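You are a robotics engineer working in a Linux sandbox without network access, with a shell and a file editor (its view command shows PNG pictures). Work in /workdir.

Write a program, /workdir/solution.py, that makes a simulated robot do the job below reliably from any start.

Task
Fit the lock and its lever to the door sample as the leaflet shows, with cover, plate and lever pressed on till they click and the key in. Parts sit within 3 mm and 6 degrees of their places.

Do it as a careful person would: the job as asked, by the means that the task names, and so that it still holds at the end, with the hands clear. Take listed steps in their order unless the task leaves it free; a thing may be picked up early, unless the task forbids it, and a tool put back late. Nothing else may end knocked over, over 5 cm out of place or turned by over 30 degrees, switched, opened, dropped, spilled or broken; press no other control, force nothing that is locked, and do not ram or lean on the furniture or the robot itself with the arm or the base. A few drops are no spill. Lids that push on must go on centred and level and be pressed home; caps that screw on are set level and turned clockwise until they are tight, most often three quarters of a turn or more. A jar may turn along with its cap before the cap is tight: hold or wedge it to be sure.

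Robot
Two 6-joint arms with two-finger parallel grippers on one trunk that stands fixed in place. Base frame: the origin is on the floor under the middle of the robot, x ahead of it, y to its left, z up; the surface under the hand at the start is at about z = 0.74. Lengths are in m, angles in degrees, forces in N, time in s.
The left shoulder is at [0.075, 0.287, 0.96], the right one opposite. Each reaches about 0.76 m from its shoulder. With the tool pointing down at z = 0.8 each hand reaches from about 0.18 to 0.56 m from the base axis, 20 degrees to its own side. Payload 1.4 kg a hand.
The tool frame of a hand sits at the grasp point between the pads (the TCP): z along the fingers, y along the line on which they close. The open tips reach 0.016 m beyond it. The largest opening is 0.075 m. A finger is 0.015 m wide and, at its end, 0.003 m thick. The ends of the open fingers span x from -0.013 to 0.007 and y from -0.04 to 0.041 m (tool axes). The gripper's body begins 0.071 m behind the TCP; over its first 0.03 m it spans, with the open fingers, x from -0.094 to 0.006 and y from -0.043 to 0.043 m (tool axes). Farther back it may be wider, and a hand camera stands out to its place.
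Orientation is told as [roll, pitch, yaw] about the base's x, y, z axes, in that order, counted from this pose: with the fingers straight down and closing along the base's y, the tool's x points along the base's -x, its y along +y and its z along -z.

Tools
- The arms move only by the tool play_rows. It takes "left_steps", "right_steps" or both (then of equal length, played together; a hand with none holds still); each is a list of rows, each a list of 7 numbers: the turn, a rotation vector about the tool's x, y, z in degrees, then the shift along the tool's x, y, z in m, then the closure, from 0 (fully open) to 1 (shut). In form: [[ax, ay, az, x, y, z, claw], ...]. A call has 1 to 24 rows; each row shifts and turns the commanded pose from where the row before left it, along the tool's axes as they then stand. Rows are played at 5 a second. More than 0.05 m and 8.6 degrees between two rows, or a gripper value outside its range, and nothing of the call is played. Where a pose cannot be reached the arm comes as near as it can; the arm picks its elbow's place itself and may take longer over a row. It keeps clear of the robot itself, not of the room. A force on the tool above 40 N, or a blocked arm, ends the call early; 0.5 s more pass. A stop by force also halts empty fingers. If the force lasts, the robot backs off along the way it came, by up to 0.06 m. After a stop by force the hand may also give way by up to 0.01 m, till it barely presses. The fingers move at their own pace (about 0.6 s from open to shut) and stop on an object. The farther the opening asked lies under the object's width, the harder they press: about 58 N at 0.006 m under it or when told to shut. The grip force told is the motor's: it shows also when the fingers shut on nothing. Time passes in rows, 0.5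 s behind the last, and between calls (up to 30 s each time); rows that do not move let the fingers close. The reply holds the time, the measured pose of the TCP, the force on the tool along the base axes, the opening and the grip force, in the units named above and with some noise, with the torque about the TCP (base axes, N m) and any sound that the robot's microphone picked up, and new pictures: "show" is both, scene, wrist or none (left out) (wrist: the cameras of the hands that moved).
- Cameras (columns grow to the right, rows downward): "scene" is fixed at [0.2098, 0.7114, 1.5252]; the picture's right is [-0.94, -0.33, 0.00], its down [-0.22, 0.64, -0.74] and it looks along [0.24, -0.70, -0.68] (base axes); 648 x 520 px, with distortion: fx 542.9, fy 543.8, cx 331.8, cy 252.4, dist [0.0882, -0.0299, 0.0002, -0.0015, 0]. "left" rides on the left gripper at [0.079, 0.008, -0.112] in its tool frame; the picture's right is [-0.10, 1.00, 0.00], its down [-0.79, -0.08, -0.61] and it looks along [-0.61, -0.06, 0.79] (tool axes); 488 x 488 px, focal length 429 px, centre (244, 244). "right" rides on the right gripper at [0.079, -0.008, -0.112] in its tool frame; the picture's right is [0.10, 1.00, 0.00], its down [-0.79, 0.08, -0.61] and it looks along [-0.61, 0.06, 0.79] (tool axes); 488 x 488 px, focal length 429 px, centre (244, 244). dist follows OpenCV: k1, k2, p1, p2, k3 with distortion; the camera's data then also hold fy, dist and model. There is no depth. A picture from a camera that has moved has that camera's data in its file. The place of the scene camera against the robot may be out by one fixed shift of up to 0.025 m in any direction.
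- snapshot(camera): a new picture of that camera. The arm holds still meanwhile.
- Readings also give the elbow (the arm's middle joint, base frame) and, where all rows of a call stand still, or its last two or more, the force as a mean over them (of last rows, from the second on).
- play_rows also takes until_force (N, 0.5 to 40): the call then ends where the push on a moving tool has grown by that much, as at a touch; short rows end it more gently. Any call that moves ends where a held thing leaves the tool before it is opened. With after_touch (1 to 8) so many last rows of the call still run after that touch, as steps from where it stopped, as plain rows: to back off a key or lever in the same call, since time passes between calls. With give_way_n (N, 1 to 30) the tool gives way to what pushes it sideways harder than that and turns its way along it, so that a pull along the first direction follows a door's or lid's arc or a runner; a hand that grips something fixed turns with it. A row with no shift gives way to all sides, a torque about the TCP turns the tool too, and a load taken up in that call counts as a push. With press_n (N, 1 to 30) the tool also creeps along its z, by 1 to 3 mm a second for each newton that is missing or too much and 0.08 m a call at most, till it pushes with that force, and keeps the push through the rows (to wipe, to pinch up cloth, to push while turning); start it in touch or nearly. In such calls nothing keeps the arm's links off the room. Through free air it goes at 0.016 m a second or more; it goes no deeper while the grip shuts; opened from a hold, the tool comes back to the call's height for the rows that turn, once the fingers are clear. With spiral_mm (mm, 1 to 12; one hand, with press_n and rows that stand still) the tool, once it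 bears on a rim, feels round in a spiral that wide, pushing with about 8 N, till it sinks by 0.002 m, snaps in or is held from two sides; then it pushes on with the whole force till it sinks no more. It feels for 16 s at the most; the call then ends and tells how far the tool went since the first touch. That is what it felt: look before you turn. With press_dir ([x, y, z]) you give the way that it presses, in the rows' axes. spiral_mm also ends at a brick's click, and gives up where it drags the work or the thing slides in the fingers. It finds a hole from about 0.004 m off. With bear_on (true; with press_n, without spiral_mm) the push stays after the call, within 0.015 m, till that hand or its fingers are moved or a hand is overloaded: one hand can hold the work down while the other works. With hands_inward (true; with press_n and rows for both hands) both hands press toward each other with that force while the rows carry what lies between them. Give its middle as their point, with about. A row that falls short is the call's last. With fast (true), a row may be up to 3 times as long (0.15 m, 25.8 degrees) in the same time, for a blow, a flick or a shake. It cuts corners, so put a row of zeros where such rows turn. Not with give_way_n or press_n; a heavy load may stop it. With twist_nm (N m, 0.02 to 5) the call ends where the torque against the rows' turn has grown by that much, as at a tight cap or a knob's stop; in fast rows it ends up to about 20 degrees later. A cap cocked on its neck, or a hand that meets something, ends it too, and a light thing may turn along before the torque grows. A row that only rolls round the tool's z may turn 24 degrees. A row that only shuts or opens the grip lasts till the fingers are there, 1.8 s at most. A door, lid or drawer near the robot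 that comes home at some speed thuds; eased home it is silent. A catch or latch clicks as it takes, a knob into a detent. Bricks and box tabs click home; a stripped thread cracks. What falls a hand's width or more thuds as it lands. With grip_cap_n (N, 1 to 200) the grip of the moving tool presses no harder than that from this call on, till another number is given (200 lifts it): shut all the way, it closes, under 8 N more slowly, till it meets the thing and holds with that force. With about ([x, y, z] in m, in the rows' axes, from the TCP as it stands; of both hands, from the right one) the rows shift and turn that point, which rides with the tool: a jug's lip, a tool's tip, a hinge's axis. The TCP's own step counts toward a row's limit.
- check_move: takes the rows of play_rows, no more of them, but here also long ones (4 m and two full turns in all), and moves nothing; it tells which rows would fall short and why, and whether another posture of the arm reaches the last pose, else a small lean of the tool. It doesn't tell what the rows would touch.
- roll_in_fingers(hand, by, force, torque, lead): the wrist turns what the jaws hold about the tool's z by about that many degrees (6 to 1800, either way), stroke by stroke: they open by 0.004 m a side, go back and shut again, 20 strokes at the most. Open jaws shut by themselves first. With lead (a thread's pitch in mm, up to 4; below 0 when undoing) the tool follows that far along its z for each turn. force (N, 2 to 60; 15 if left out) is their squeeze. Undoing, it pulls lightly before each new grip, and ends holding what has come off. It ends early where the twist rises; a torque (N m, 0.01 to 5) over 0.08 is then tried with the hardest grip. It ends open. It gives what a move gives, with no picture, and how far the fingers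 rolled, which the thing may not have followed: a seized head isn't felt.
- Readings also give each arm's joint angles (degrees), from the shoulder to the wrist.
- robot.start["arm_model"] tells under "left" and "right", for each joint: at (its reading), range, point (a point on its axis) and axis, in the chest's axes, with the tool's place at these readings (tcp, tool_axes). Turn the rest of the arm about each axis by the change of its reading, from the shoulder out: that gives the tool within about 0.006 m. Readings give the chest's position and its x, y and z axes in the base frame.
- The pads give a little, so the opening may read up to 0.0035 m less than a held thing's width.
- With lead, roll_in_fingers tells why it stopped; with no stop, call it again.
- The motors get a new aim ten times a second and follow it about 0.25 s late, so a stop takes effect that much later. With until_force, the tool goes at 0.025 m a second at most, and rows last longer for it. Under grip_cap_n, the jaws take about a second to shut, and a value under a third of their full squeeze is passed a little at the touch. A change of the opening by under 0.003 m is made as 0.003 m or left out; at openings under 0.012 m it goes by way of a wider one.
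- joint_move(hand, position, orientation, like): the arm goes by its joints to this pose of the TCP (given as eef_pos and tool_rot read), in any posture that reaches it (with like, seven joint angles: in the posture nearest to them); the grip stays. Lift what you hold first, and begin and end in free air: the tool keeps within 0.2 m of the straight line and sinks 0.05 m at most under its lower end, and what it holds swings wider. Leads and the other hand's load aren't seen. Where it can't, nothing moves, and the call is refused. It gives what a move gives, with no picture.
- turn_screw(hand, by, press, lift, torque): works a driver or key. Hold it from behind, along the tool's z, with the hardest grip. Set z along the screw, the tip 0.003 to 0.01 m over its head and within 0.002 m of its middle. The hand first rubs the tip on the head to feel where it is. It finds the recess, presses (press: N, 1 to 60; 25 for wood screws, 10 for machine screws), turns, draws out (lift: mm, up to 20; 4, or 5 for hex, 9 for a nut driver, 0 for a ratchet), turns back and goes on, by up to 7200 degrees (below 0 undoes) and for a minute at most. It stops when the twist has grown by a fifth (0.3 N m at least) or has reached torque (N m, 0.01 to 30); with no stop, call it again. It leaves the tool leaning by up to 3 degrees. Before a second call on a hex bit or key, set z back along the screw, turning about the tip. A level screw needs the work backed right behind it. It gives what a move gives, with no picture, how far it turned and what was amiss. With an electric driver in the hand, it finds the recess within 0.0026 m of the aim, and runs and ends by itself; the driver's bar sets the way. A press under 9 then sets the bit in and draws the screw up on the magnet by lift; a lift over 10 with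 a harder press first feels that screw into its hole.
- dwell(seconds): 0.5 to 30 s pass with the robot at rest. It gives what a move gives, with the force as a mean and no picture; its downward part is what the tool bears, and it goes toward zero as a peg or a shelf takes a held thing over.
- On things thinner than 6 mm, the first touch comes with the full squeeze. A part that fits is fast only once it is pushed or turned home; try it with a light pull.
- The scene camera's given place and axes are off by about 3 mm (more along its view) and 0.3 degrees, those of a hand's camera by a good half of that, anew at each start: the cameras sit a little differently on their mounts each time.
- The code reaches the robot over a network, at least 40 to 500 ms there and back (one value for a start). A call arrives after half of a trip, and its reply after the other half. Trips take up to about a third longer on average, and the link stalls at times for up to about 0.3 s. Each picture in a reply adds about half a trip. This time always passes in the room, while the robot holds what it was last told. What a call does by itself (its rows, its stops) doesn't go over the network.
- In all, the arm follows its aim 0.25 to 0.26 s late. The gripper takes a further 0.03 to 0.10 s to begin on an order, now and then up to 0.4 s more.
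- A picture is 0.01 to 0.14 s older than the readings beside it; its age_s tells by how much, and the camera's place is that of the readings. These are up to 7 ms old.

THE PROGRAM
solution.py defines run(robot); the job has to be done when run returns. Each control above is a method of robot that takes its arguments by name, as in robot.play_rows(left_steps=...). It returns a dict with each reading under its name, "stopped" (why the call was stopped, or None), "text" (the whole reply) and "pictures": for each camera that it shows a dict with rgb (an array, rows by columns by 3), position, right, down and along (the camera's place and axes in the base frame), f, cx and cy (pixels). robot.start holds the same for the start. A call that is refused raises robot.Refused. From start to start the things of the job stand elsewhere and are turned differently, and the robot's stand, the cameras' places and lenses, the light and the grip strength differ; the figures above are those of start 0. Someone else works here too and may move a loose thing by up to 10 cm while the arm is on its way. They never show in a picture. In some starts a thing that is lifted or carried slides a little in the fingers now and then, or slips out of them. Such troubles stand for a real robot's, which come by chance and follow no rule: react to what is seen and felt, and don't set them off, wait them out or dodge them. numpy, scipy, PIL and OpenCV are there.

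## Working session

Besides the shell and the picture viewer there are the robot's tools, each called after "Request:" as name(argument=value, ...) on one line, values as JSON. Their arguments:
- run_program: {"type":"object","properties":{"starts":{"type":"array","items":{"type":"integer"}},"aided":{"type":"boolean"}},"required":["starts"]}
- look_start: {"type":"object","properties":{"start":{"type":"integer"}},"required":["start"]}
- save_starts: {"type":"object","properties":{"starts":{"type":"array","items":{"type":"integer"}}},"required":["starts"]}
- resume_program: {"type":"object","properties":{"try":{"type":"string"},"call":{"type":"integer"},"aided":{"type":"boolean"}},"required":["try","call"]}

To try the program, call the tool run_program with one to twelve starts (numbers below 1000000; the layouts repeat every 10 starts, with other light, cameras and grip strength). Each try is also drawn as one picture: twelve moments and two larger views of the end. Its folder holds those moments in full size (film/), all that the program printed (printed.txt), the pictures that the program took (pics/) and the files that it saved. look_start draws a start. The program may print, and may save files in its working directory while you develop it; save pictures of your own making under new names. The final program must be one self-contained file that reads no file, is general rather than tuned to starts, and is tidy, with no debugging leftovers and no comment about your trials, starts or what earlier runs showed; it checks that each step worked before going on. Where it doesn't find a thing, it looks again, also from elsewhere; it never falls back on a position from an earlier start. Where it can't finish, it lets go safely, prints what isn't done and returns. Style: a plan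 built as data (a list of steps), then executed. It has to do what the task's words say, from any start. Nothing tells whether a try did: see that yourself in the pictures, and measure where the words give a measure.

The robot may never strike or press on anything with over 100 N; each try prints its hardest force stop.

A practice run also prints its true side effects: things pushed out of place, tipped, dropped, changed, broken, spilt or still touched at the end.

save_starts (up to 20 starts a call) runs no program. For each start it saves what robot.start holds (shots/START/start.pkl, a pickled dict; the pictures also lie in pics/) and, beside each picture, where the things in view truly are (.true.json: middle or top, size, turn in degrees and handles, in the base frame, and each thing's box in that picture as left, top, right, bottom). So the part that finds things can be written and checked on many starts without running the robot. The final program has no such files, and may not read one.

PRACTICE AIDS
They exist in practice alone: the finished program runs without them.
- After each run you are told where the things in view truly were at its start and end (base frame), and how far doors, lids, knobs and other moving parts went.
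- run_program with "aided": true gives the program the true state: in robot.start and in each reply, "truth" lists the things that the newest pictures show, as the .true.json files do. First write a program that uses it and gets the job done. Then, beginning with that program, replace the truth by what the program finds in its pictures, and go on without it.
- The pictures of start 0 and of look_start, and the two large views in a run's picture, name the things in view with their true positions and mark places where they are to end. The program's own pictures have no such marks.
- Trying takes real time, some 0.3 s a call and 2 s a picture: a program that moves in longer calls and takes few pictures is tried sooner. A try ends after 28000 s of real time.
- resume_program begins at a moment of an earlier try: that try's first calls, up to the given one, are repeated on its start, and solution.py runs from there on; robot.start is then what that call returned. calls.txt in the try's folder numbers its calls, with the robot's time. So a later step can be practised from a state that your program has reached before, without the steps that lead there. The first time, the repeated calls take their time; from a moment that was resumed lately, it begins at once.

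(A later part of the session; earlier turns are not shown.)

```bash
cd /workdir && cat src/d_vision.py src/e_belief.py
```

```text
# ---------------------------------------------------------------- pictures

class Picture:
    """A hand camera's picture with its edge strengths and the shapes that block part of it."""

    def __init__(self, data):
        self.rgb = data["rgb"]
        self.focal = data["f"]
        self.centre = np.array([data["cx"], data["cy"]]) - 0.5
        self.size = np.array(self.rgb.shape[1::-1])
        self.blockers = []
        self.smooth = cv2.GaussianBlur(self.rgb.astype(np.float32), (0, 0), 0.7)
        self.level = cv2.GaussianBlur(self.smooth.mean(2), (0, 0), 4) + 25
        dx, dy = (cv2.Sobel(self.smooth, -1, *k, scale=1 / 8) / self.level[..., None] for k in ((1, 0), (0, 1)))
        self.slopes = dx, dy
        self.faint = max(0.012, 1.6 * np.median(np.sqrt((dx * dx + dy * dy).sum(2))[:170]))
        self.fields = {}
        red, green, blue = np.log(cv2.GaussianBlur(self.smooth, (0, 0), 1) + 8).transpose(2, 0, 1)
        warmth, yellow = red - blue, 1.5 * green - 0.5 * red - blue
        brass = (yellow > np.clip(np.median(yellow[:170]), 0.1, 0.22) + 0.15) & (self.level > 55)
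        self.paints = {"grey": (warmth < np.clip(np.median(warmth[:170]), 0.27, 0.48) - 0.12) & (self.level > 70),
                       "brass": cv2.dilate(brass.astype(np.uint8), np.ones((5, 5), np.uint8)) > 0,
                       "any": np.ones(warmth.shape, bool)}

    def at(self, values, pixels):
        """The values under these pixels, with 0 outside the picture."""
        whole = np.clip(pixels + 0.5, 0, self.size - 1).astype(np.int32)
        return values[whole[..., 1], whole[..., 0]] * (np.abs(whole - pixels).max(-1) < 1)

    def pixels(self, points):
        return self.centre + self.focal * points[..., :2] / np.maximum(points[..., 2:], 0.01)

    def field(self, blur):
        """Per pixel: the edges' doubled direction and the way in which it gets brighter, both bounded."""
        if blur not in self.fields:
            dx, dy = self.slopes
            power = (dx * dx + dy * dy).sum(2) + (2 * self.faint) ** 2
            rise = 1 / np.sqrt(3 * (power + (4 * self.faint) ** 2))
            planes = [(dx * dx - dy * dy).sum(2) / power, 2 * (dx * dy).sum(2) / power,
                      dx.sum(2) * rise, dy.sum(2) * rise]
            self.fields[blur] = cv2.GaussianBlur(np.dstack(planes).astype(np.float32), (0, 0), blur)
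        return self.fields[blur]

    def unblocked(self, points, blockers=()):
        """Which points, given in the camera's frame, are in the picture and not behind something."""
        pixels = self.pixels(points)
        free = (points[:, 2] > 0.03) & (pixels > 3).all(1) & (pixels < self.size - 4).all(1)
        for shape, place, grow in [*self.blockers, *blockers]:
            back = inv(place)
            free[free] = ~shape.hides(carry(back, points[free]), back[:3, 3], grow)
        return free

    def project(self, shape, place, blockers=(), clip=True):
        """Points, pixels, edge normals and shades of a shape that stands at `place` in the camera's frame."""
        eye = inv(place)[:3, 3]
        edges = shape.seen_from(eye)
        total = ~shape.hides(edges[:, :3], eye)
        edges = edges[total]
        if clip:
            edges = edges[self.unblocked(carry(place, edges[:, :3]), blockers)]
        pixels = self.pixels(carry(place, edges[:, :3]))
        along = unit(self.pixels(carry(place, edges[:, :3] + 1e-4 * edges[:, 3:6])) - pixels + 1e-12)
        return edges[:, :3], pixels, np.c_[along[:, 1], -along[:, 0]], edges[:, 6]

    def crossings(self, pixels, normals, shades, reach, most=5):
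        """Offsets and strengths of the strongest edges that lie across each normal, within reach."""
        steps = np.arange(-reach - 1, reach + 1.01, 0.5)
        along = np.c_[-normals[:, 1], normals[:, 0]]
        profile = 0
        for k in (-1.5, 0, 1.5):
            grid = ((pixels + k * along)[:, None] + steps[None, :, None] * normals[:, None]).astype(np.float32)
            profile = profile + cv2.remap(self.smooth, grid, None, cv2.INTER_CUBIC, borderMode=cv2.BORDER_REPLICATE)
        level = self.level[pixels[:, 1].astype(int), pixels[:, 0].astype(int)]
        slope = (profile[:, 2:] - profile[:, :-2]) / (3 * level[:, None, None])
        size = np.linalg.norm(slope, axis=2)
        before, here, after = size[:, :-2], size[:, 1:-1], size[:, 2:]
        peak = (here > after) & (here >= before) & ~((shades[:, None] > 0) & (slope[:, 1:-1].sum(2) > 0))
        offsets = steps[2:-2] + 0.25 * (before - after) / np.minimum(before - 2 * here + after, -1e-9)
        order = np.argsort(-here * peak, axis=1)[:, :most]
        here, peak, offsets = (np.take_along_axis(v, order, 1) for v in (here, peak, offsets))
        strength = peak * here ** 2 / (here ** 2 + (1.5 * self.faint) ** 2) * (0.75 + 0.25 * here / (here + 0.1))
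        return np.where(peak, offsets, 0), strength


class Fit:
    """Where a shape stands in a camera's frame, how well its edges agree, and what they tell."""

    def __init__(self, place, matches=(), shades=(), information=np.zeros((6, 6)), pull=np.zeros(6), depth_error=0 * Z):
        self.place, self.count = place, len(matches)
        self.quality = np.mean(matches) if self.count else 0.0
        self.merit = self.count * (self.quality - 0.35)
        holes = np.compress(shades, matches)
        self.holes = holes.mean() if len(holes) >= 10 else None
        noise = spread(0.12, 0.06) + np.pad(np.outer(depth_error, depth_error), (0, 3))
        temper = np.linalg.inv(np.eye(6) + information @ noise)
        self.information, self.pull = temper @ information, temper @ pull

    def good(self, quality=0.42, count=30):
        return self.quality >= quality and self.count >= count

    def __repr__(self):
        return "%.2f/%d" % (self.quality, self.count) + ("" if self.holes is None else "/%.2f" % self.holes)


def pixel_slopes(picture, place, points, normals):
    """How far each edge point moves along its normal as the shape shifts and turns in its own frame."""
    seen = carry(place, points)
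    pull = picture.focal / seen[:, 2:] * np.c_[normals, -(normals * seen[:, :2]).sum(1) / seen[:, 2]]
    pull = pull @ place[:3, :3]
    return np.c_[pull, np.cross(points, pull)]


def refine(picture, shape, start, expected, stiffness, blockers=(), reach=6.0):
    """Draws a shape onto the picture's edges, first loosely, then tightly, held by a prior pose."""
    place = start
    for reach, widths in ((reach, np.geomspace(reach / 2, 1.0, 6)), (3.0, (1.0, 0.8, 0.6, 0.5, 0.5))):
        points, pixels, normals, shades = picture.project(shape, place, blockers)
        if len(points) < 8:
            return Fit(place)
        offsets, strength = picture.crossings(pixels, normals, shades, reach)
        for width in widths:
            misses = offsets - ((picture.pixels(carry(place, points)) - pixels) * normals).sum(1)[:, None]
            likely = strength * np.exp(-0.5 * (misses / width) ** 2)
            share = likely / (likely.sum(1, keepdims=True) + 0.12)
            slopes = pixel_slopes(picture, place, points, normals)
            scale = 1 / (2.0 * width) ** 2
            information = scale * (slopes.T * share.sum(1)) @ slopes
            pull = scale * slopes.T @ (share * misses).sum(1) - stiffness @ six_of(inv(expected) @ place)
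            place = place @ nudge(np.linalg.solve(information + stiffness, pull))
    matches = (strength * np.exp(-0.5 * (misses / 0.7) ** 2)).max(1)
    depth_error = (points.mean(0) - inv(place)[:3, 3]) * 0.3 / np.linalg.norm(pixels.std(0))
    return Fit(place, matches, shades, information, stiffness @ six_of(inv(expected) @ place), depth_error)


def spread(shift_mm, turn_degrees):
    """The covariance of a pose with these standard deviations along and about its axes."""
    return np.diag(np.r_[np.broadcast_to(shift_mm, 3) * MM, np.radians(np.broadcast_to(turn_degrees, 3))] ** 2)


def agreement(picture, blur, pixels, normals, shades, free):
    """The mean agreement of edge samples with the picture, for many placings at once."""
    columns, rows = (np.clip(pixels[..., k] + 0.5, 0, picture.size[k] - 1).astype(np.int32) for k in (0, 1))
    nx, ny = normals[..., 0], normals[..., 1]
    weights = np.stack([nx * nx - ny * ny, 2 * nx * ny, -1.5 * nx * shades, -1.5 * ny * shades], -1)
    values = np.einsum("...k,...k->...", picture.field(blur)[rows, columns], weights.astype(np.float32))
    visible = picture.at(free, pixels)
    return (values * visible).sum(-1) / np.maximum(visible.sum(-1), 0.7 * len(shades))


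def fit_near(picture, shape, expected, covariance, blockers=(), tries=4):
    """The best fit of a shape near an expected pose. Starts are drawn from the pose's covariance."""
    stiffness = np.linalg.inv(covariance)
    points, pixels, normals, shades = picture.project(shape, expected, blockers)
    if len(points) < 8:
        return Fit(expected)
    slopes = pixel_slopes(picture, expected, points, normals)
    reach = np.sqrt(np.mean(np.einsum("ij,jk,ik->i", slopes, covariance, slopes)))
    starts = [expected]
    if reach > 1.5:
        keep = slice(None, None, max(1, len(points) // 110))
        random = np.random.default_rng(0)
        root = np.linalg.cholesky(covariance)
        draws, free = np.zeros((1, 6)), np.ones(picture.size[::-1], bool)
        for size, blur in ((1.2, 3.0), (0.5, 2.0), (0.25, 1.2), (0.12, 1.2)):
            draws = np.repeat(draws, 900 // len(draws), 0)
            draws = draws + size * random.normal(size=draws.shape)
            moves = draws @ root.T
            moved = points[keep] @ Rotation.from_rotvec(moves[:, 3:]).as_matrix().transpose(0, 2, 1) + moves[:, None, :3]
            score = agreement(picture, blur, picture.pixels(carry(expected, moved)), normals[keep], shades[keep], free)
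            draws = draws[np.argsort(0.001 * (draws ** 2).sum(1) - score)[:15]]
        starts += [expected @ nudge(root @ draw) for draw in draws[:tries - 1]]
    fits = [refine(picture, shape, start, expected, stiffness, blockers, np.clip(2 * reach, 3, 7) if k == 0 else 4.0)
            for k, start in enumerate(starts)]

    def merit(fit):
        off = six_of(inv(expected) @ fit.place)
        return fit.quality * min(1, fit.count / (0.8 * len(points))) - 0.002 * off @ stiffness @ off
    return max(fits, key=merit)


def sweep(picture, camera, kind, area, most=4):
    """Likely poses on the table of a kind of thing, anywhere in the area (x0, x1, y0, y1)."""
    rows, columns = np.mgrid[0:picture.size[1]:4, 0:picture.size[0]:4] + 2.0
    rays = np.c_[(np.c_[columns.ravel(), rows.ravel()] - picture.centre) / picture.focal, np.ones(rows.size)]
    free = picture.unblocked(0.2 * rays).reshape(rows.shape).repeat(4, 0).repeat(4, 1)
    back = inv(camera)
    tile = 20 * kind.step
    grid = np.stack(np.meshgrid(*[(np.arange(20) - 9.5) * kind.step] * 2, [0.0]), -1).reshape(-1, 3)
    found = []
    for x in np.arange(area[0] + tile / 2, area[1] + tile / 2, tile):
        for y in np.arange(area[2] + tile / 2, area[3] + tile / 2, tile):
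            probes = carry(back, grid[:, None] + carry(kind.resting, kind.probes) + (x, y, 0))
            fitting = picture.at(picture.paints[kind.paint] & free, picture.pixels(probes)).mean(1) >= 0.7
            if not fitting.any():
                continue
            offsets = grid[fitting]
            blur = float(np.clip(np.round(kind.step * picture.focal / probes[..., 2].mean() * 1.2) / 2, 1, 4))
            for yaw in kind.yaws:
                place = flat(x, y, 0, yaw) @ kind.resting
                points, _, normals, shades = picture.project(kind.shape, back @ place, clip=False)
                keep = slice(None, None, max(1, len(points) // 70))
                seen = carry(back @ place, points[keep])[None] + (offsets @ back[:3, :3].T)[:, None]
                score = agreement(picture, blur, picture.pixels(seen), normals[keep], shades[keep], free)
                found.append((score.max() * np.sqrt(blur), shifted(place, offsets[score.argmax()])))
    found.sort(key=lambda entry: -entry[0])
    best = []
    for _, place in found[:60]:
        if len(best) < most and all(np.dot(apart(place, other), (100, 0.05)) > 1.2 for other in best):
            best.append(place)
    return best


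# ---------------------------------------------------------------- arms and beliefs

HANDS = ("left", "right")
TABLE = 0.74
STIFFNESS = np.array([80, 80, 80, 10, 10, 10.0])
FLEX = 1 / 12


def read_pose(reply, hand):
    axes = Rotation.from_euler("xyz", reply[hand + "_tool_rot"], degrees=True).as_matrix()
    return pose(reply[hand + "_eef_pos"], axes @ np.diag([-1.0, 1, -1]))


def camera_pose(data):
    return pose(data["position"], Rotation.from_matrix(np.c_[data["right"], data["down"], data["along"]]).as_matrix())


class Chain:
    """An arm's geometry: a swivel, three parallel joints, and two wrist joints whose axes meet."""

    def __init__(self, start, hand):
        model, moving = start["arm_model"][hand], [0, 1, 3, 4, 5, 6]
        at, points, axes = (np.array(model[key], float)[moving] for key in ("at", "point", "axis"))
        self.limits = np.array(model["range"], float)[moving]
        self.limits[0] = np.sort(-axes[0, 2] * self.limits[0])
        self.base = start["chest position"] + np.r_[points[0, :2], points[1, 2]]
        self.shoulder = np.linalg.norm(points[1, :2] - points[0, :2])
        wrist = points[4] + axes[4] * ((points[5] - points[4]) @ axes[4])
        self.lengths = np.linalg.norm(np.diff([*points[1:4], wrist], axis=0), axis=1)
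        forearm = (points[3] - points[2]) @ turn(Z, axes[0, 2] * at[0])
        self.bend = np.degrees(np.arctan2(forearm[0], forearm[2])) - at[1] - at[2]
        self.tip = np.array(model["tool_axes"]) @ (model["tcp"] - wrist)

    def links(self, q):
        """The tool's pose, and for each joint a point on its axis and that axis."""
        swivel = turn(Z, -q[0])
        angles = np.radians(np.cumsum(q[1:4]) + (0, self.bend, 0))
        steps = self.lengths[:, None] * (np.sin(angles)[:, None] * swivel[:, 0] + np.cos(angles)[:, None] * Z)
        points = self.base + np.cumsum([0 * Z, self.shoulder * swivel[:, 0], *steps, 0 * Z], axis=0)
        pitched = swivel @ rot(Y * angles[2])
        axes = pitched @ turn(X, 90 - q[4]) @ turn(Z, -q[5])
        lines = np.array([-Z, *[swivel[:, 1]] * 3, -pitched[:, 0], -axes[:, 2]])
        return pose(points[5] + axes @ self.tip, axes), points, lines

    def tool(self, q):
        return self.links(q)[0]

    def own_weight(self, q):
        """The torques that the arm's own weight puts on its joints."""
        tool, points, lines = self.links(q)
        middles = [*(points[1:4] + points[2:5]) / 2, carry(tool, (-0.03, 0, -0.1))]
        return sum(np.cross(lines, middle - points) @ -Z * weight * (np.arange(6) < joints)
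                   for middle, weight, joints in zip(middles, (9.8, 8.8, 4.9, 8.8), (2, 3, 4, 6)))

    def slopes(self, q):
        """How the tool shifts and turns in its own frame per radian of each joint."""
        tool, points, lines = self.links(q)
        return np.c_[np.cross(lines, tool[:3, 3] - points) @ tool[:3, :3], lines @ tool[:3, :3]].T

    def joints(self, tool):
        """The joint angles for a tool pose, or for many. Out of reach, the elbow's angle lies below its range."""
        x, y, z = (tool[..., :3, 3] - tool[..., :3, :3] @ self.tip - self.base).T
        swivel, columns = -np.arctan2(y, x), tool[..., :3, :3].T
        ahead = np.cos(swivel) * columns[:, 0] - np.sin(swivel) * columns[:, 1]
        aside = np.sin(swivel) * columns[:, 0] + np.cos(swivel) * columns[:, 1]
        pitch = np.arctan2(ahead[2], columns[2, 2]) % (2 * np.pi)
        out = np.hypot(x, y) - self.shoulder - self.lengths[2] * np.sin(pitch)
        up = z - self.lengths[2] * np.cos(pitch)
        upper, lower = self.lengths[:2]
        cosine = (out ** 2 + up ** 2 - upper ** 2 - lower ** 2) / (2 * upper * lower)
        elbow = np.arccos(np.clip(cosine, -1, 1)) - 10 * np.maximum(cosine - 1, 0) - (cosine > 1)
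        lift = np.arctan2(out, up) - np.arctan2(lower * np.sin(elbow), upper + lower * np.cos(elbow))
        side, roll = np.arcsin(np.clip(aside[2], -1, 1)), -np.arctan2(aside[0], aside[1])
        return np.degrees([swivel, lift, elbow, pitch - lift - elbow, side, roll]).T + (0, 0, -self.bend, self.bend, 90, 0)

    def margin(self, q):
        """Degrees left to the nearest joint limit; a nearly straight elbow counts as one."""
        nearest = np.minimum(q - self.limits[:, 0], self.limits[:, 1] - q).min(-1)
        return np.minimum(nearest, (q[..., 2] + self.bend - 22) / 2)


def adjoint(a):
    """Carries a small shift and turn from the frame `a` to the frame that it is given in."""
    result = np.kron(np.eye(2), a[:3, :3])
    result[:3, 3:] = np.cross(a[:3, 3], a[:3, :3].T).T
    return result


class Belief:
    """A Kalman filter over the arms' errors and a tree of poses: cameras and things hang on parents.

    Each arm has a lasting error per joint and a passing one, which fades as the arm moves. Beyond
    what the motors read, the links have backlash and flex by a share of what the motors give.
    """

    LASTING = np.radians([1.0, 1.5, 1.5, 2.5, 2.5, 2.5])
    PASSING = np.radians([0.07, 0.07, 0.08, 0.13, 0.13, 0.13])
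    BACKLASH = np.array([0.12, 0.02, 0, 0, 0.05, 0.02])

    def __init__(self, start):
        self.chains = {hand: Chain(start, hand) for hand in HANDS}
        self.q, self.errors, self.mounts, self.parent, self.local, self.slot = {}, {}, {}, {}, {}, {}
        self.cov = np.zeros((0, 0))
        self.give = {hand: np.zeros(6) for hand in HANDS}
        for hand in HANDS:
            self.q[hand] = self.chains[hand].joints(read_pose(start, hand))
            self.errors[hand] = np.zeros(12)
            self.extend(hand, np.diag(np.r_[self.LASTING, self.PASSING] ** 2))
            self.mounts[hand] = inv(read_pose(start, hand)) @ camera_pose(start["pictures"][hand])
            self.put(hand + " camera", hand, self.mounts[hand], spread((1.6, 1.6, 3), 0.2))

    def extend(self, name, cov):
        self.slot[name] = slice(len(self.cov), len(self.cov) + len(cov))
        self.cov = np.pad(self.cov, (0, len(cov)))
        self.cov[self.slot[name], self.slot[name]] = cov

    def put(self, name, parent, local, cov):
        """Forgets what was known of a thing and sets it anew."""
        if name not in self.slot:
            self.extend(name, cov)
        rows = self.slot[name]
        self.cov[rows], self.cov[:, rows] = 0, 0
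        self.cov[rows, rows] = cov
        self.parent[name], self.local[name] = parent, local

    def loosen(self, name, cov):
        self.cov[self.slot[name], self.slot[name]] += cov

    def hang(self, name, parent):
        """Gives a thing another parent where it stands."""
        self.local[name], slopes = self.between(parent, name)
        change = np.eye(len(self.cov))
        change[self.slot[name]] = slopes
        self.cov = change @ self.cov @ change.T
        self.parent[name] = parent

    def moved(self, hand, read, trail=0.0):
        """Takes in a new reading of the tool's pose; `trail` tells from which side the joints came."""
        q, before = self.chains[hand].joints(read), self.q[hand]
        q = np.clip(np.where(np.abs(q - before) > 1, q - trail, before), q - self.BACKLASH, q + self.BACKLASH)
        way = np.abs(q - before).max()
        keep = np.exp(-(way / 25) ** 0.7) if way > 0.1 else 1.0
        scale = np.ones(len(self.cov))
        scale[self.slot[hand]][6:] = keep
        self.cov *= np.outer(scale, scale)
        self.loosen(hand, np.diag(np.r_[self.PASSING ** 2 * way / 400, self.PASSING ** 2 * (1 - keep ** 2)]))
        self.errors[hand][6:] *= keep
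        self.q[hand] = q

    def offsets(self, hand, q):
        """True less read joint angles in degrees, for an unloaded arm at about these joints."""
        return np.degrees(self.errors[hand][:6] + self.errors[hand][6:] + FLEX * self.chains[hand].own_weight(q) / STIFFNESS)

    def joints(self, hand):
        return self.q[hand] + self.offsets(hand, self.q[hand]) - FLEX * self.give[hand]

    def place(self, name):
        if name in HANDS:
            return self.chains[name].tool(self.joints(name))
        return np.eye(4) if name == "room" else self.place(self.parent[name]) @ self.local[name]

    def slopes(self, name):
        result = np.zeros((6, len(self.cov)))
        if name in HANDS:
            result[:, self.slot[name]] = np.tile(self.chains[name].slopes(self.joints(name)), 2)
        elif name != "room":
            result = adjoint(inv(self.local[name])) @ self.slopes(self.parent[name])
            result[:, self.slot[name]] += np.eye(6)
        return result

    def between(self, frame, name):
        """A thing's pose in another's frame, and its slopes with respect to the filter's state."""
        place = inv(self.place(frame)) @ self.place(name)
        return place, self.slopes(name) - adjoint(inv(place)) @ self.slopes(frame)

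    def expect(self, frame, name):
        place, slopes = self.between(frame, name)
        return place, slopes @ self.cov @ slopes.T

    def learn(self, frame, name, place, information, pull=np.zeros(6)):
        """Takes in a measured pose of a thing in a frame; `pull` is the evidence's slope at that pose."""
        total = np.zeros(len(self.cov))
        for _ in range(3):
            now, slopes = self.between(frame, name)
            gain = self.cov @ slopes.T @ np.linalg.inv(np.eye(6) + information @ slopes @ self.cov @ slopes.T)
            step = gain @ (pull + information @ (six_of(inv(now) @ place) + slopes @ total)) - total
            total += step
            for key, rows in self.slot.items():
                if key in HANDS:
                    self.errors[key] += step[rows]
                else:
                    self.local[key] = self.local[key] @ nudge(step[rows])
        self.cov -= gain @ information @ slopes @ self.cov
        self.cov = (self.cov + self.cov.T) / 2

    def surprise(self, frame, name, fit):
        """The squared number of standard deviations by which a fit departs from what was expected."""
        now, cov = self.expect(frame, name)
        pull = fit.pull + fit.information @ six_of(inv(now) @ fit.place)
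        information = fit.information + np.linalg.inv(spread(300, 100))
        return pull @ np.linalg.solve(information + information @ cov @ information, pull)
```

```bash
cd /workdir && cat src/f_eyes.py src/g_arms.py
```

```text
# ---------------------------------------------------------------- finding and following things

class Kind:
    """A thing that rests on the table: its shape and height, and how it is looked for."""

    def __init__(self, shape, height, yaws=(0,), step=0.002, paint="any", probes=((0, 0, 0),), least=(0.6, 90)):
        self.shape, self.resting, self.yaws, self.step = shape, pose(height * MM * Z), yaws, step
        self.paint, self.probes, self.least = paint, np.array(probes) * MM, least


def kinds():
    ring = [(21, 0, 0), (0, 21, 0), (-21, 0, 0), (0, -21, 0)]
    return {
        "door": Kind(door_with_mortise(), 65.5, range(-20, 21, 4), 0.004, least=(0.6, 250)),
        "holder": Kind(holder_shape(), 30, range(-48, 49, 4), 0.004, least=(0.62, 150)),
        "lock": Kind(lock_shape(), 31, range(-48, 49, 4), 0.004, "grey", [(-10, -35, 7)], (0.62, 220)),
        "cylinder": Kind(cylinder_shape(), 68, range(0, 360, 20), 0.002, "brass", [(0, 0, -5), (0, 0, -30)], (0.56, 100)),
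        "plate": Kind(plate_shape(), 8.9, range(0, 360, 20), 0.002, "grey", ring, (0.7, 110)),
        "cover": Kind(cover_shape(), 8.9, (0,), 0.002, "grey", ring, (0.74, 90)),
    }


BENCH = (0.16, 0.78, -0.64, 0.64)


class Eyes:
    """Fits the things' shapes to the hand cameras' pictures and keeps the belief up to date."""

    def __init__(self, start):
        self.belief = Belief(start)
        self.kinds = kinds()
        self.shapes = {}
        self.opening = {hand: start[hand + "_gripper_width"] for hand in HANDS}
        self.belief.put("table", "room", pose(TABLE * Z), spread((0, 0, 3), (0.3, 0.8, 0)))
        self.add("platform", platform_shape(), "room", np.eye(4), spread(0, 0))

    def open_picture(self, hand, data):
        picture = Picture(data)
        picture.hand, picture.camera = hand, hand + " camera"
        picture.read = camera_pose(data) @ inv(self.belief.mounts[hand])
        picture.blockers = [(finger_shape(self.opening[hand]), inv(self.belief.local[picture.camera]), 1.5 * MM)]
        self.belief.moved(hand, picture.read)
        return picture

    def blockers(self, picture, name):
        back = inv(self.belief.place(picture.camera))
        other = HANDS[picture.hand == "left"]
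        found = [(shape, back @ self.belief.place(key), -0.6 * MM) for key, shape in self.shapes.items() if key != name]
        return found + [(hand_shape(round(self.opening[other] / 0.002) * 0.002), back @ self.belief.place(other), 2 * MM)]

    def see_fingers(self, picture):
        """Learns from the fingers' edges how the camera sits on its hand."""
        shape = finger_shape(self.opening[picture.hand])
        shape.solids = []
        blockers, picture.blockers = picture.blockers, []
        expected, cov = self.belief.expect(picture.camera, picture.hand)
        fit = fit_near(picture, shape, expected, 2 * cov + spread(0.3, 0.05), tries=8)
        picture.blockers = blockers
        if fit.good(0.68):
            self.belief.learn(picture.camera, picture.hand, fit.place, fit.information, fit.pull)
        return fit

    def see(self, picture, name, doubts=(spread(0.5, 0.3),), quality=0.45, count=30):
        """Fits a thing near where it is believed to be, with growing doubts about that.

        Gives the fit, or None if the thing isn't seen there.
        """
        expected, cov = self.belief.expect(picture.camera, name)
        shape, blockers = self.shapes[name], self.blockers(picture, name)
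        if len(picture.project(shape, expected, blockers)[0]) < 0.8 * count:
            return None
        fit, doubt = fit_near(picture, shape, expected, 2 * cov + doubts[0], blockers), doubts[0]
        for wider in doubts[1:]:
            if not fit.good(0.68, count):
                other = fit_near(picture, shape, expected, 2 * cov + wider, blockers, 7)
                if other.merit - 0.3 * max(fit.count - other.count, 0) > fit.merit + 5 + 0.055 * fit.count:
                    fit, doubt = other, wider
        surprise = self.belief.surprise(picture.camera, name, fit)
        note(picture, name, fit, surprise)
        if not fit.good(quality, count):
            return None
        if surprise > 30 or doubt is not doubts[0]:
            self.belief.loosen(name, doubt)
        self.belief.learn(picture.camera, name, fit.place, fit.information, fit.pull)
        return fit

    def candidates(self, picture, name, area=BENCH):
        """Fits of a thing at the likeliest places on the table, best first."""
        kind = self.kinds[name]
        table, cov = self.belief.expect(picture.camera, "table")
        found = []
        for place in sweep(picture, inv(table), kind, area):
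            spin = 0.5 * (kind.yaws[1] - kind.yaws[0]) if len(kind.yaws) > 1 else 0.1
            slopes = adjoint(inv(place))
            slopes[[0, 1, 5]] = 0
            doubt = slopes @ cov @ slopes.T + spread((kind.step / MM, kind.step / MM, 1), (0.3, 0.3, spin))
            doubt += np.linalg.norm(doubt[2, 2]) * np.diag([0.5, 0.5, 0, 0, 0, 0])
            found.append(fit_near(picture, kind.shape, table @ place, doubt, self.blockers(picture, name)))
        found.sort(key=lambda fit: -fit.quality * min(1, fit.count / 80))
        if found and found[0].good(0.35):
            doubt = spread(1.5, (1, 1, spin / 2) if kind.step > 0.003 else (0.2, 0.2, spin / 2))
            again = fit_near(picture, kind.shape, found[0].place, doubt, self.blockers(picture, name), tries=6)
            if again.quality > found[0].quality + 0.02:
                found[0] = again
        return found

    def convincing(self, name, fit):
        holes = name == "cylinder" or (fit.holes or 0) > 0.66
        return fit.good(*self.kinds[name].least) and holes

    def add(self, name, shape, parent, local, cov):
        self.belief.put(name, parent, local, cov)
        self.shapes[name] = shape

    def settle(self, picture, name, fit):
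        """Takes a fit as the first sight of a thing that rests on the table."""
        kind = self.kinds[name]
        place = self.belief.between("table", picture.camera)[0] @ fit.place
        resting = flat(*place[:2, 3], 0, yaw_of(place)) @ kind.resting
        self.add(name, kind.shape, "table", resting, spread((40, 40, 1.5 if name == "door" else 0.4), (0.1, 0.1, 5)))
        self.belief.learn(picture.camera, name, fit.place, fit.information, fit.pull)


def note(*what):
    pass


# ---------------------------------------------------------------- moving

class Setback(Exception):
    """A step did not go as it should."""


class Missing(Setback):
    """A thing is not where it was believed to be."""


class Moved(Setback):
    """A thing was found away from where it was believed to be."""


def downward(azimuth, lean):
    """Tool axes with level closing: straight down, leaned forward by some degrees, turned to an azimuth."""
    return turn(Z, azimuth) @ turn(Y, -lean) @ np.diag([-1.0, 1, -1])


def eased(count):
    """Shares of a way for rows that start and stop gently."""
    t = np.arange(1, count + 1) / count
    return t - 0.6 * np.sin(2 * np.pi * t) / (2 * np.pi)


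class Arms:
    """Moves the hands to true poses along ways that are clear of all that is known.

    The joints are springs with friction. So an arm's aim leads its joints by what its load and
    the wanted push bend them, by a learnt bias and by the play that friction leaves.
    """

    OPEN = 0.075
    PLAY = np.array([0.35, 0.65, 0.55, 0.6, 0.6, 0.45])
    TRAIL = np.array([0.2, 0.3, 0.12, 0.2, 0.28, 0.2])

    def __init__(self, robot, eyes):
        self.robot, self.eyes, self.belief = robot, eyes, eyes.belief
        self.chains = self.belief.chains
        self.claw = {hand: 0.0 for hand in HANDS}
        self.held = {hand: None for hand in HANDS}
        self.width = {hand: 0.0 for hand in HANDS}
        self.clicks = 0
        self.weight = {hand: (0.0, 0 * Z) for hand in HANDS}
        self.bias = {hand: np.zeros(6) for hand in HANDS}
        self.idle_bias, self.trail = dict(self.bias), dict(self.bias)
        self.push = {hand: 0 * Z for hand in HANDS}
        self.point = dict(self.push)
        self.aim = {hand: self.belief.q[hand].copy() for hand in HANDS}
        self.absorb(robot.start)

    def absorb(self, reply):
        self.reply = reply
        for hand in HANDS:
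            self.belief.moved(hand, read_pose(reply, hand), self.trail[hand])
            self.belief.give[hand] = self.aim[hand] - self.belief.q[hand] - self.bias[hand]
            self.eyes.opening[hand] = reply[hand + "_gripper_width"]
        return reply

    def listen(self, reply):
        heard = " ".join(line for line in reply["text"].splitlines() if line.startswith("heard"))
        self.clicks += "snap" in heard or "click" in heard

    def send(self, hand, rows, **options):
        """Plays rows and makes sure that what was held is still there."""
        reply = self.absorb(self.robot.play_rows(**{hand + "_steps": rows}, **options))
        self.listen(reply)
        if reply["stopped"] or "out of reach" in reply["text"]:
            self.aim[hand], self.push[hand] = self.steady(hand, self.belief.q[hand]), 0 * Z
            self.idle_bias[hand] = None
            self.absorb(reply)
        name = self.held[hand]
        if name and ("left the tool" in (reply["stopped"] or "") or self.eyes.opening[hand] < 0.4 * self.width[hand]):
            self.release(hand, "table")
            raise Missing("the %s slipped out of the fingers" % name)
        return reply

    def release(self, hand, parent):
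        """Takes note that the hand no longer bears what it held."""
        self.belief.hang(self.held[hand], parent)
        self.held[hand], self.width[hand] = None, 0.0
        self.weight[hand] = 0.0, 0 * Z
        if self.idle_bias[hand] is not None:
            self.bias[hand] = self.idle_bias[hand]

    def picture(self, hand):
        reply = self.robot.snapshot(camera=hand)
        self.listen(reply)
        return self.eyes.open_picture(hand, reply["pictures"][hand])

    def as_read(self, hand, q):
        """What the joints will read in free air when they truly stand so."""
        weight, middle = self.weight[hand]
        q = q - self.belief.offsets(hand, q)
        return q + FLEX * self.bending(hand, q, weight * Z, middle) if weight else q

    def margin(self, hand, tool):
        chain = self.chains[hand]
        return chain.margin(chain.joints(tool) - np.degrees(self.belief.errors[hand][:6]))

    def within_reach(self, hand, tool, most=10):
        """The pose leaned about its TCP as little as it takes to keep off the joints' limits."""
        across = np.cross(Z, unit((tool[:3, 3] - self.chains[hand].base) * (1, 1, 0)))
        leaned = [pose(tool[:3, 3], turn(across, lean) @ tool[:3, :3]) for lean in sorted(range(-most, most + 1), key=abs)]
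        return next((option for option in leaned if self.margin(hand, option) > 4), tool)

    def bending(self, hand, q, force, point, torque=0 * Z):
        """The degrees by which the joints give when the tool bears with a force at one of its points."""
        tool, points, lines = self.chains[hand].links(q + np.degrees(self.belief.errors[hand][:6]))
        return np.degrees((np.cross(lines, carry(tool, point) - points) @ force + lines @ torque) / STIFFNESS)

    def steady(self, hand, q):
        """The aim that holds the arm at these joints in free air."""
        weight, middle = self.weight[hand]
        return q + self.bias[hand] + self.bending(hand, q, weight * Z, middle)

    def weigh(self, hand, middle):
        """Learns the weight of what the hand carries from how far the arm sags."""
        q = self.belief.q[hand]
        per_newton = self.bending(hand, q, Z, middle) / self.PLAY
        if self.idle_bias[hand] is not None:
            sag = (self.aim[hand] - q - self.idle_bias[hand]) / self.PLAY
            self.weight[hand] = per_newton @ sag / (per_newton @ per_newton), middle
            self.bias[hand] = self.idle_bias[hand]
        return self.weight[hand][0]

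    def lag(self, hand):
        return self.aim[hand] - self.steady(hand, self.belief.q[hand])

    def play(self, hand, aims, free=True):
        """Plays rows through these aims. In free air, what friction can't explain goes into the bias."""
        chain, rows, reached = self.chains[hand], [], []
        for aim in aims:
            before = reached[-1] if reached else self.aim[hand]
            aim = np.clip(aim, chain.limits[:, 0] + 1, chain.limits[:, 1] - 1)
            count = 1 + int(max(np.divide(apart(chain.tool(before), chain.tool(aim)), (0.04, 7))))
            for a, b in zip(np.linspace(before, aim, count + 1), np.linspace(before, aim, count + 1)[1:]):
                step = six_of(inv(chain.tool(a)) @ chain.tool(b))
                rows.append([*np.degrees(step[3:]).tolist(), *step[:3].tolist(), self.claw[hand]])
                reached.append(b)
        for first in range(0, len(rows), 24):
            self.aim[hand] = reached[first:first + 24][-1]
            reply = self.send(hand, rows[first:first + 24])
            if reply["stopped"] or "out of reach" in reply["text"]:
                return reply
        if free:
            lag = self.lag(hand) - self.trail[hand]
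            self.bias[hand] = self.bias[hand] + lag - 0.45 * np.clip(lag, -self.PLAY, self.PLAY)
        return reply

    def follow(self, hand, path, force=0 * Z, point=0 * Z, free=True):
        """Leads the joints along a path of readings, while a point of the tool comes to bear with a force."""
        aims, before = [], self.belief.q[hand]
        lag = self.trail[hand]
        for q, push in zip(path, np.linspace(self.push[hand], force, len(path) + 1)[1:]):
            lag = np.clip(lag + 1.5 * (q - before), -self.TRAIL, self.TRAIL)
            aims.append(self.steady(hand, q) + lag + (1 + FLEX) * self.bending(hand, q, push, point if force.any() else self.point[hand]))
            before = q
        self.trail[hand], self.push[hand], self.point[hand] = lag, force, point
        return self.play(hand, aims, free and not force.any())

    def shove(self, hand, force):
        """Adds a force to the push for a moment."""
        harder = self.aim[hand] + (1 + FLEX) * self.bending(hand, self.belief.q[hand], force, self.point[hand])
        return self.play(hand, [harder, harder, self.aim[hand]], free=False)

    def fingers(self, hand, opening):
        self.claw[hand] = float(np.clip(1 - opening / self.OPEN, 0, 1))
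        return self.play(hand, [self.aim[hand]] * 3, free=False)

    def trace(self, hand, poses, **options):
        """Goes through these poses, a row for each."""
        chain = self.chains[hand]
        path = [self.as_read(hand, chain.joints(tool)) for tool in poses]
        if min(map(chain.margin, path)) < min(chain.margin(self.belief.q[hand]), 0) - 1.5:
            raise Setback("the %s hand cannot reach where it is needed" % hand)
        return self.follow(hand, path, **options)

    def glide(self, hand, tool, pace=0.012, rows=2, **options):
        """Goes in a straight line, by about `pace` a row."""
        start = self.belief.place(hand)
        distance, angle = apart(start, tool)
        spin = rotvec(inv(start) @ tool)
        shares = eased(rows + int(max(distance / pace, angle / 3.5)))
        poses = [shifted(start @ pose(axes=rot(t * spin)), t * (tool - start)[:3, 3]) for t in shares]
        return self.trace(hand, poses, **options)

    def reach(self, hand, tool, pace=0.012):
        """Glides through free air till the tool is about there."""
        for _ in range(4):
            distance, angle = apart(self.belief.place(hand), tool)
            if distance < 0.006 and angle < 2:
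                return
            self.glide(hand, tool, pace)

    # -- room

    def bodies(self, hand, q, opening, load):
        """The shapes of an arm, and of a load given as (shape, pose in the tool), where these joints put them."""
        tool, points, lines = self.chains[hand].links(q)
        back = unit(points[2] - points[3])
        found = [(hand_shape(round(opening / 0.002) * 0.002), tool),
                 (forearm_shape(), pose(points[3], np.c_[np.cross(lines[3], back), lines[3], back]))]
        return found + ([(load[0], tool @ load[1])] if load else [])

    def load(self, hand):
        name = self.held[hand]
        return name and (self.eyes.shapes[name], self.belief.local[name])

    def obstacles(self, hand, without=()):
        names = [name for name in self.eyes.shapes if name not in (*without, *self.held.values())]
        return [(self.eyes.shapes[name], self.belief.place(name)) for name in names]

    def other_arm(self, hand):
        other = HANDS[hand == "left"]
        return self.bodies(other, self.belief.joints(other), self.eyes.opening[other], self.load(other))

    def room(self, bodies, obstacles, table=True, limit=0.03):
        """The least room between these bodies and the obstacles, up to a limit."""
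        least = limit
        for shape, place in bodies:
            if table:
                least = min(least, carry(inv(self.belief.place("table")) @ place, shape.cloud)[:, 2].min())
            least = min([least] + [gap(shape, place, *obstacle, limit) for obstacle in obstacles])
        return least

    def admits(self, hand, tool, room=0.01):
        """Whether the open hand reaches a pose and has this much room there."""
        bodies = self.bodies(hand, self.chains[hand].joints(tool), self.OPEN, self.load(hand))
        return self.margin(hand, tool) > 3 and self.room(bodies, self.obstacles(hand), limit=room) >= room

    def up(self):
        return self.belief.place("table")[:3, 2]

    def raised(self, hand, q, degrees):
        """Joints that swing the arm up from the shoulder and keep the tool's pitch as far as they can."""
        return q + (0, -degrees, 0, min(degrees, max(self.chains[hand].limits[3, 1] - 6 - q[3], 0)), 0, 0)

    def route(self, hand, goal):
        """Joint waypoints to a goal; the way is lifted as much as it takes to be clear."""
        start = self.belief.joints(hand)
        obstacles = self.obstacles(hand) + self.other_arm(hand)
        opening = max(self.eyes.opening[hand], self.OPEN * (1 - self.claw[hand]))

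        def room(q):
            return self.room(self.bodies(hand, q, opening, self.load(hand)), obstacles)
        ends = [(q, min(room(q), 0.025) - 0.003) for q in (start, goal)]
        best = (-np.inf, None)
        for first, last in ((0, 0), (6, 6), (12, 12), (18, 6), (6, 18), (20, 20), (30, 30), (42, 42)):
            way = [start, self.raised(hand, start, first), self.raised(hand, goal, last), goal]
            worst = np.inf
            for a, b in zip(way, way[1:]):
                for q in np.linspace(a, b, 2 + int(np.abs((b - a) * (1, 1, 0.7, 0.5, 0.4, 0.4)).max() / 3))[1:]:
                    needed = min([0.022] + [near + 0.0015 * np.abs(q - end).max() for end, near in ends])
                    worst = min(worst, room(q) - needed) if worst > best[0] else worst
            if worst > best[0]:
                best = worst, way
            if worst >= 0:
                break
        if best[0] < -0.014:
            raise Setback("no clear way for the %s hand" % hand)
        return best[1]

    def travel(self, hand, tool):
        """Goes through free air by the joints. After a stop it backs off upward and sets out once more."""
        chain = self.chains[hand]
        for _ in range(2):
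            way = [self.as_read(hand, q) for q in self.route(hand, chain.joints(tool))]
            fine = np.vstack([np.linspace(a, b, 40) for a, b in zip(way, way[1:])])
            poses = [chain.tool(q) for q in fine]
            costs = np.cumsum([0] + [max(np.divide(apart(a, b), (0.028, 4.8))) + 1e-9 for a, b in zip(poses, poses[1:])])
            marks = eased(2 + int(costs[-1])) * costs[-1]
            path = list(np.array([np.interp(marks, costs, column) for column in fine.T]).T)
            stopped = self.follow(hand, path + path[-1:])["stopped"]
            if not stopped:
                return self.reach(hand, tool)
            self.rise(hand, 0.04)
        raise Setback("the %s hand was stopped on its way: %s" % (hand, stopped))

    def rise(self, hand, height):
        self.reach(hand, self.within_reach(hand, shifted(self.belief.place(hand), height * Z), 20), 0.006)

    def polar(self, hand, radius, azimuth, height, lean):
        """A tool pose by its distance from the arm's base and its azimuth, counted outward."""
        azimuth *= 1 if hand == "left" else -1
        place = self.chains[hand].base * (1, 1, 0) + turn(Z, azimuth) @ (radius, 0, TABLE + height)
        return pose(place, downward(azimuth, lean))

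    def park(self, hand):
        home = self.polar(hand, 0.19, 20, 0.28, 3)
        if apart(self.belief.place(hand), home)[0] > 0.03:
            self.travel(hand, home)
```

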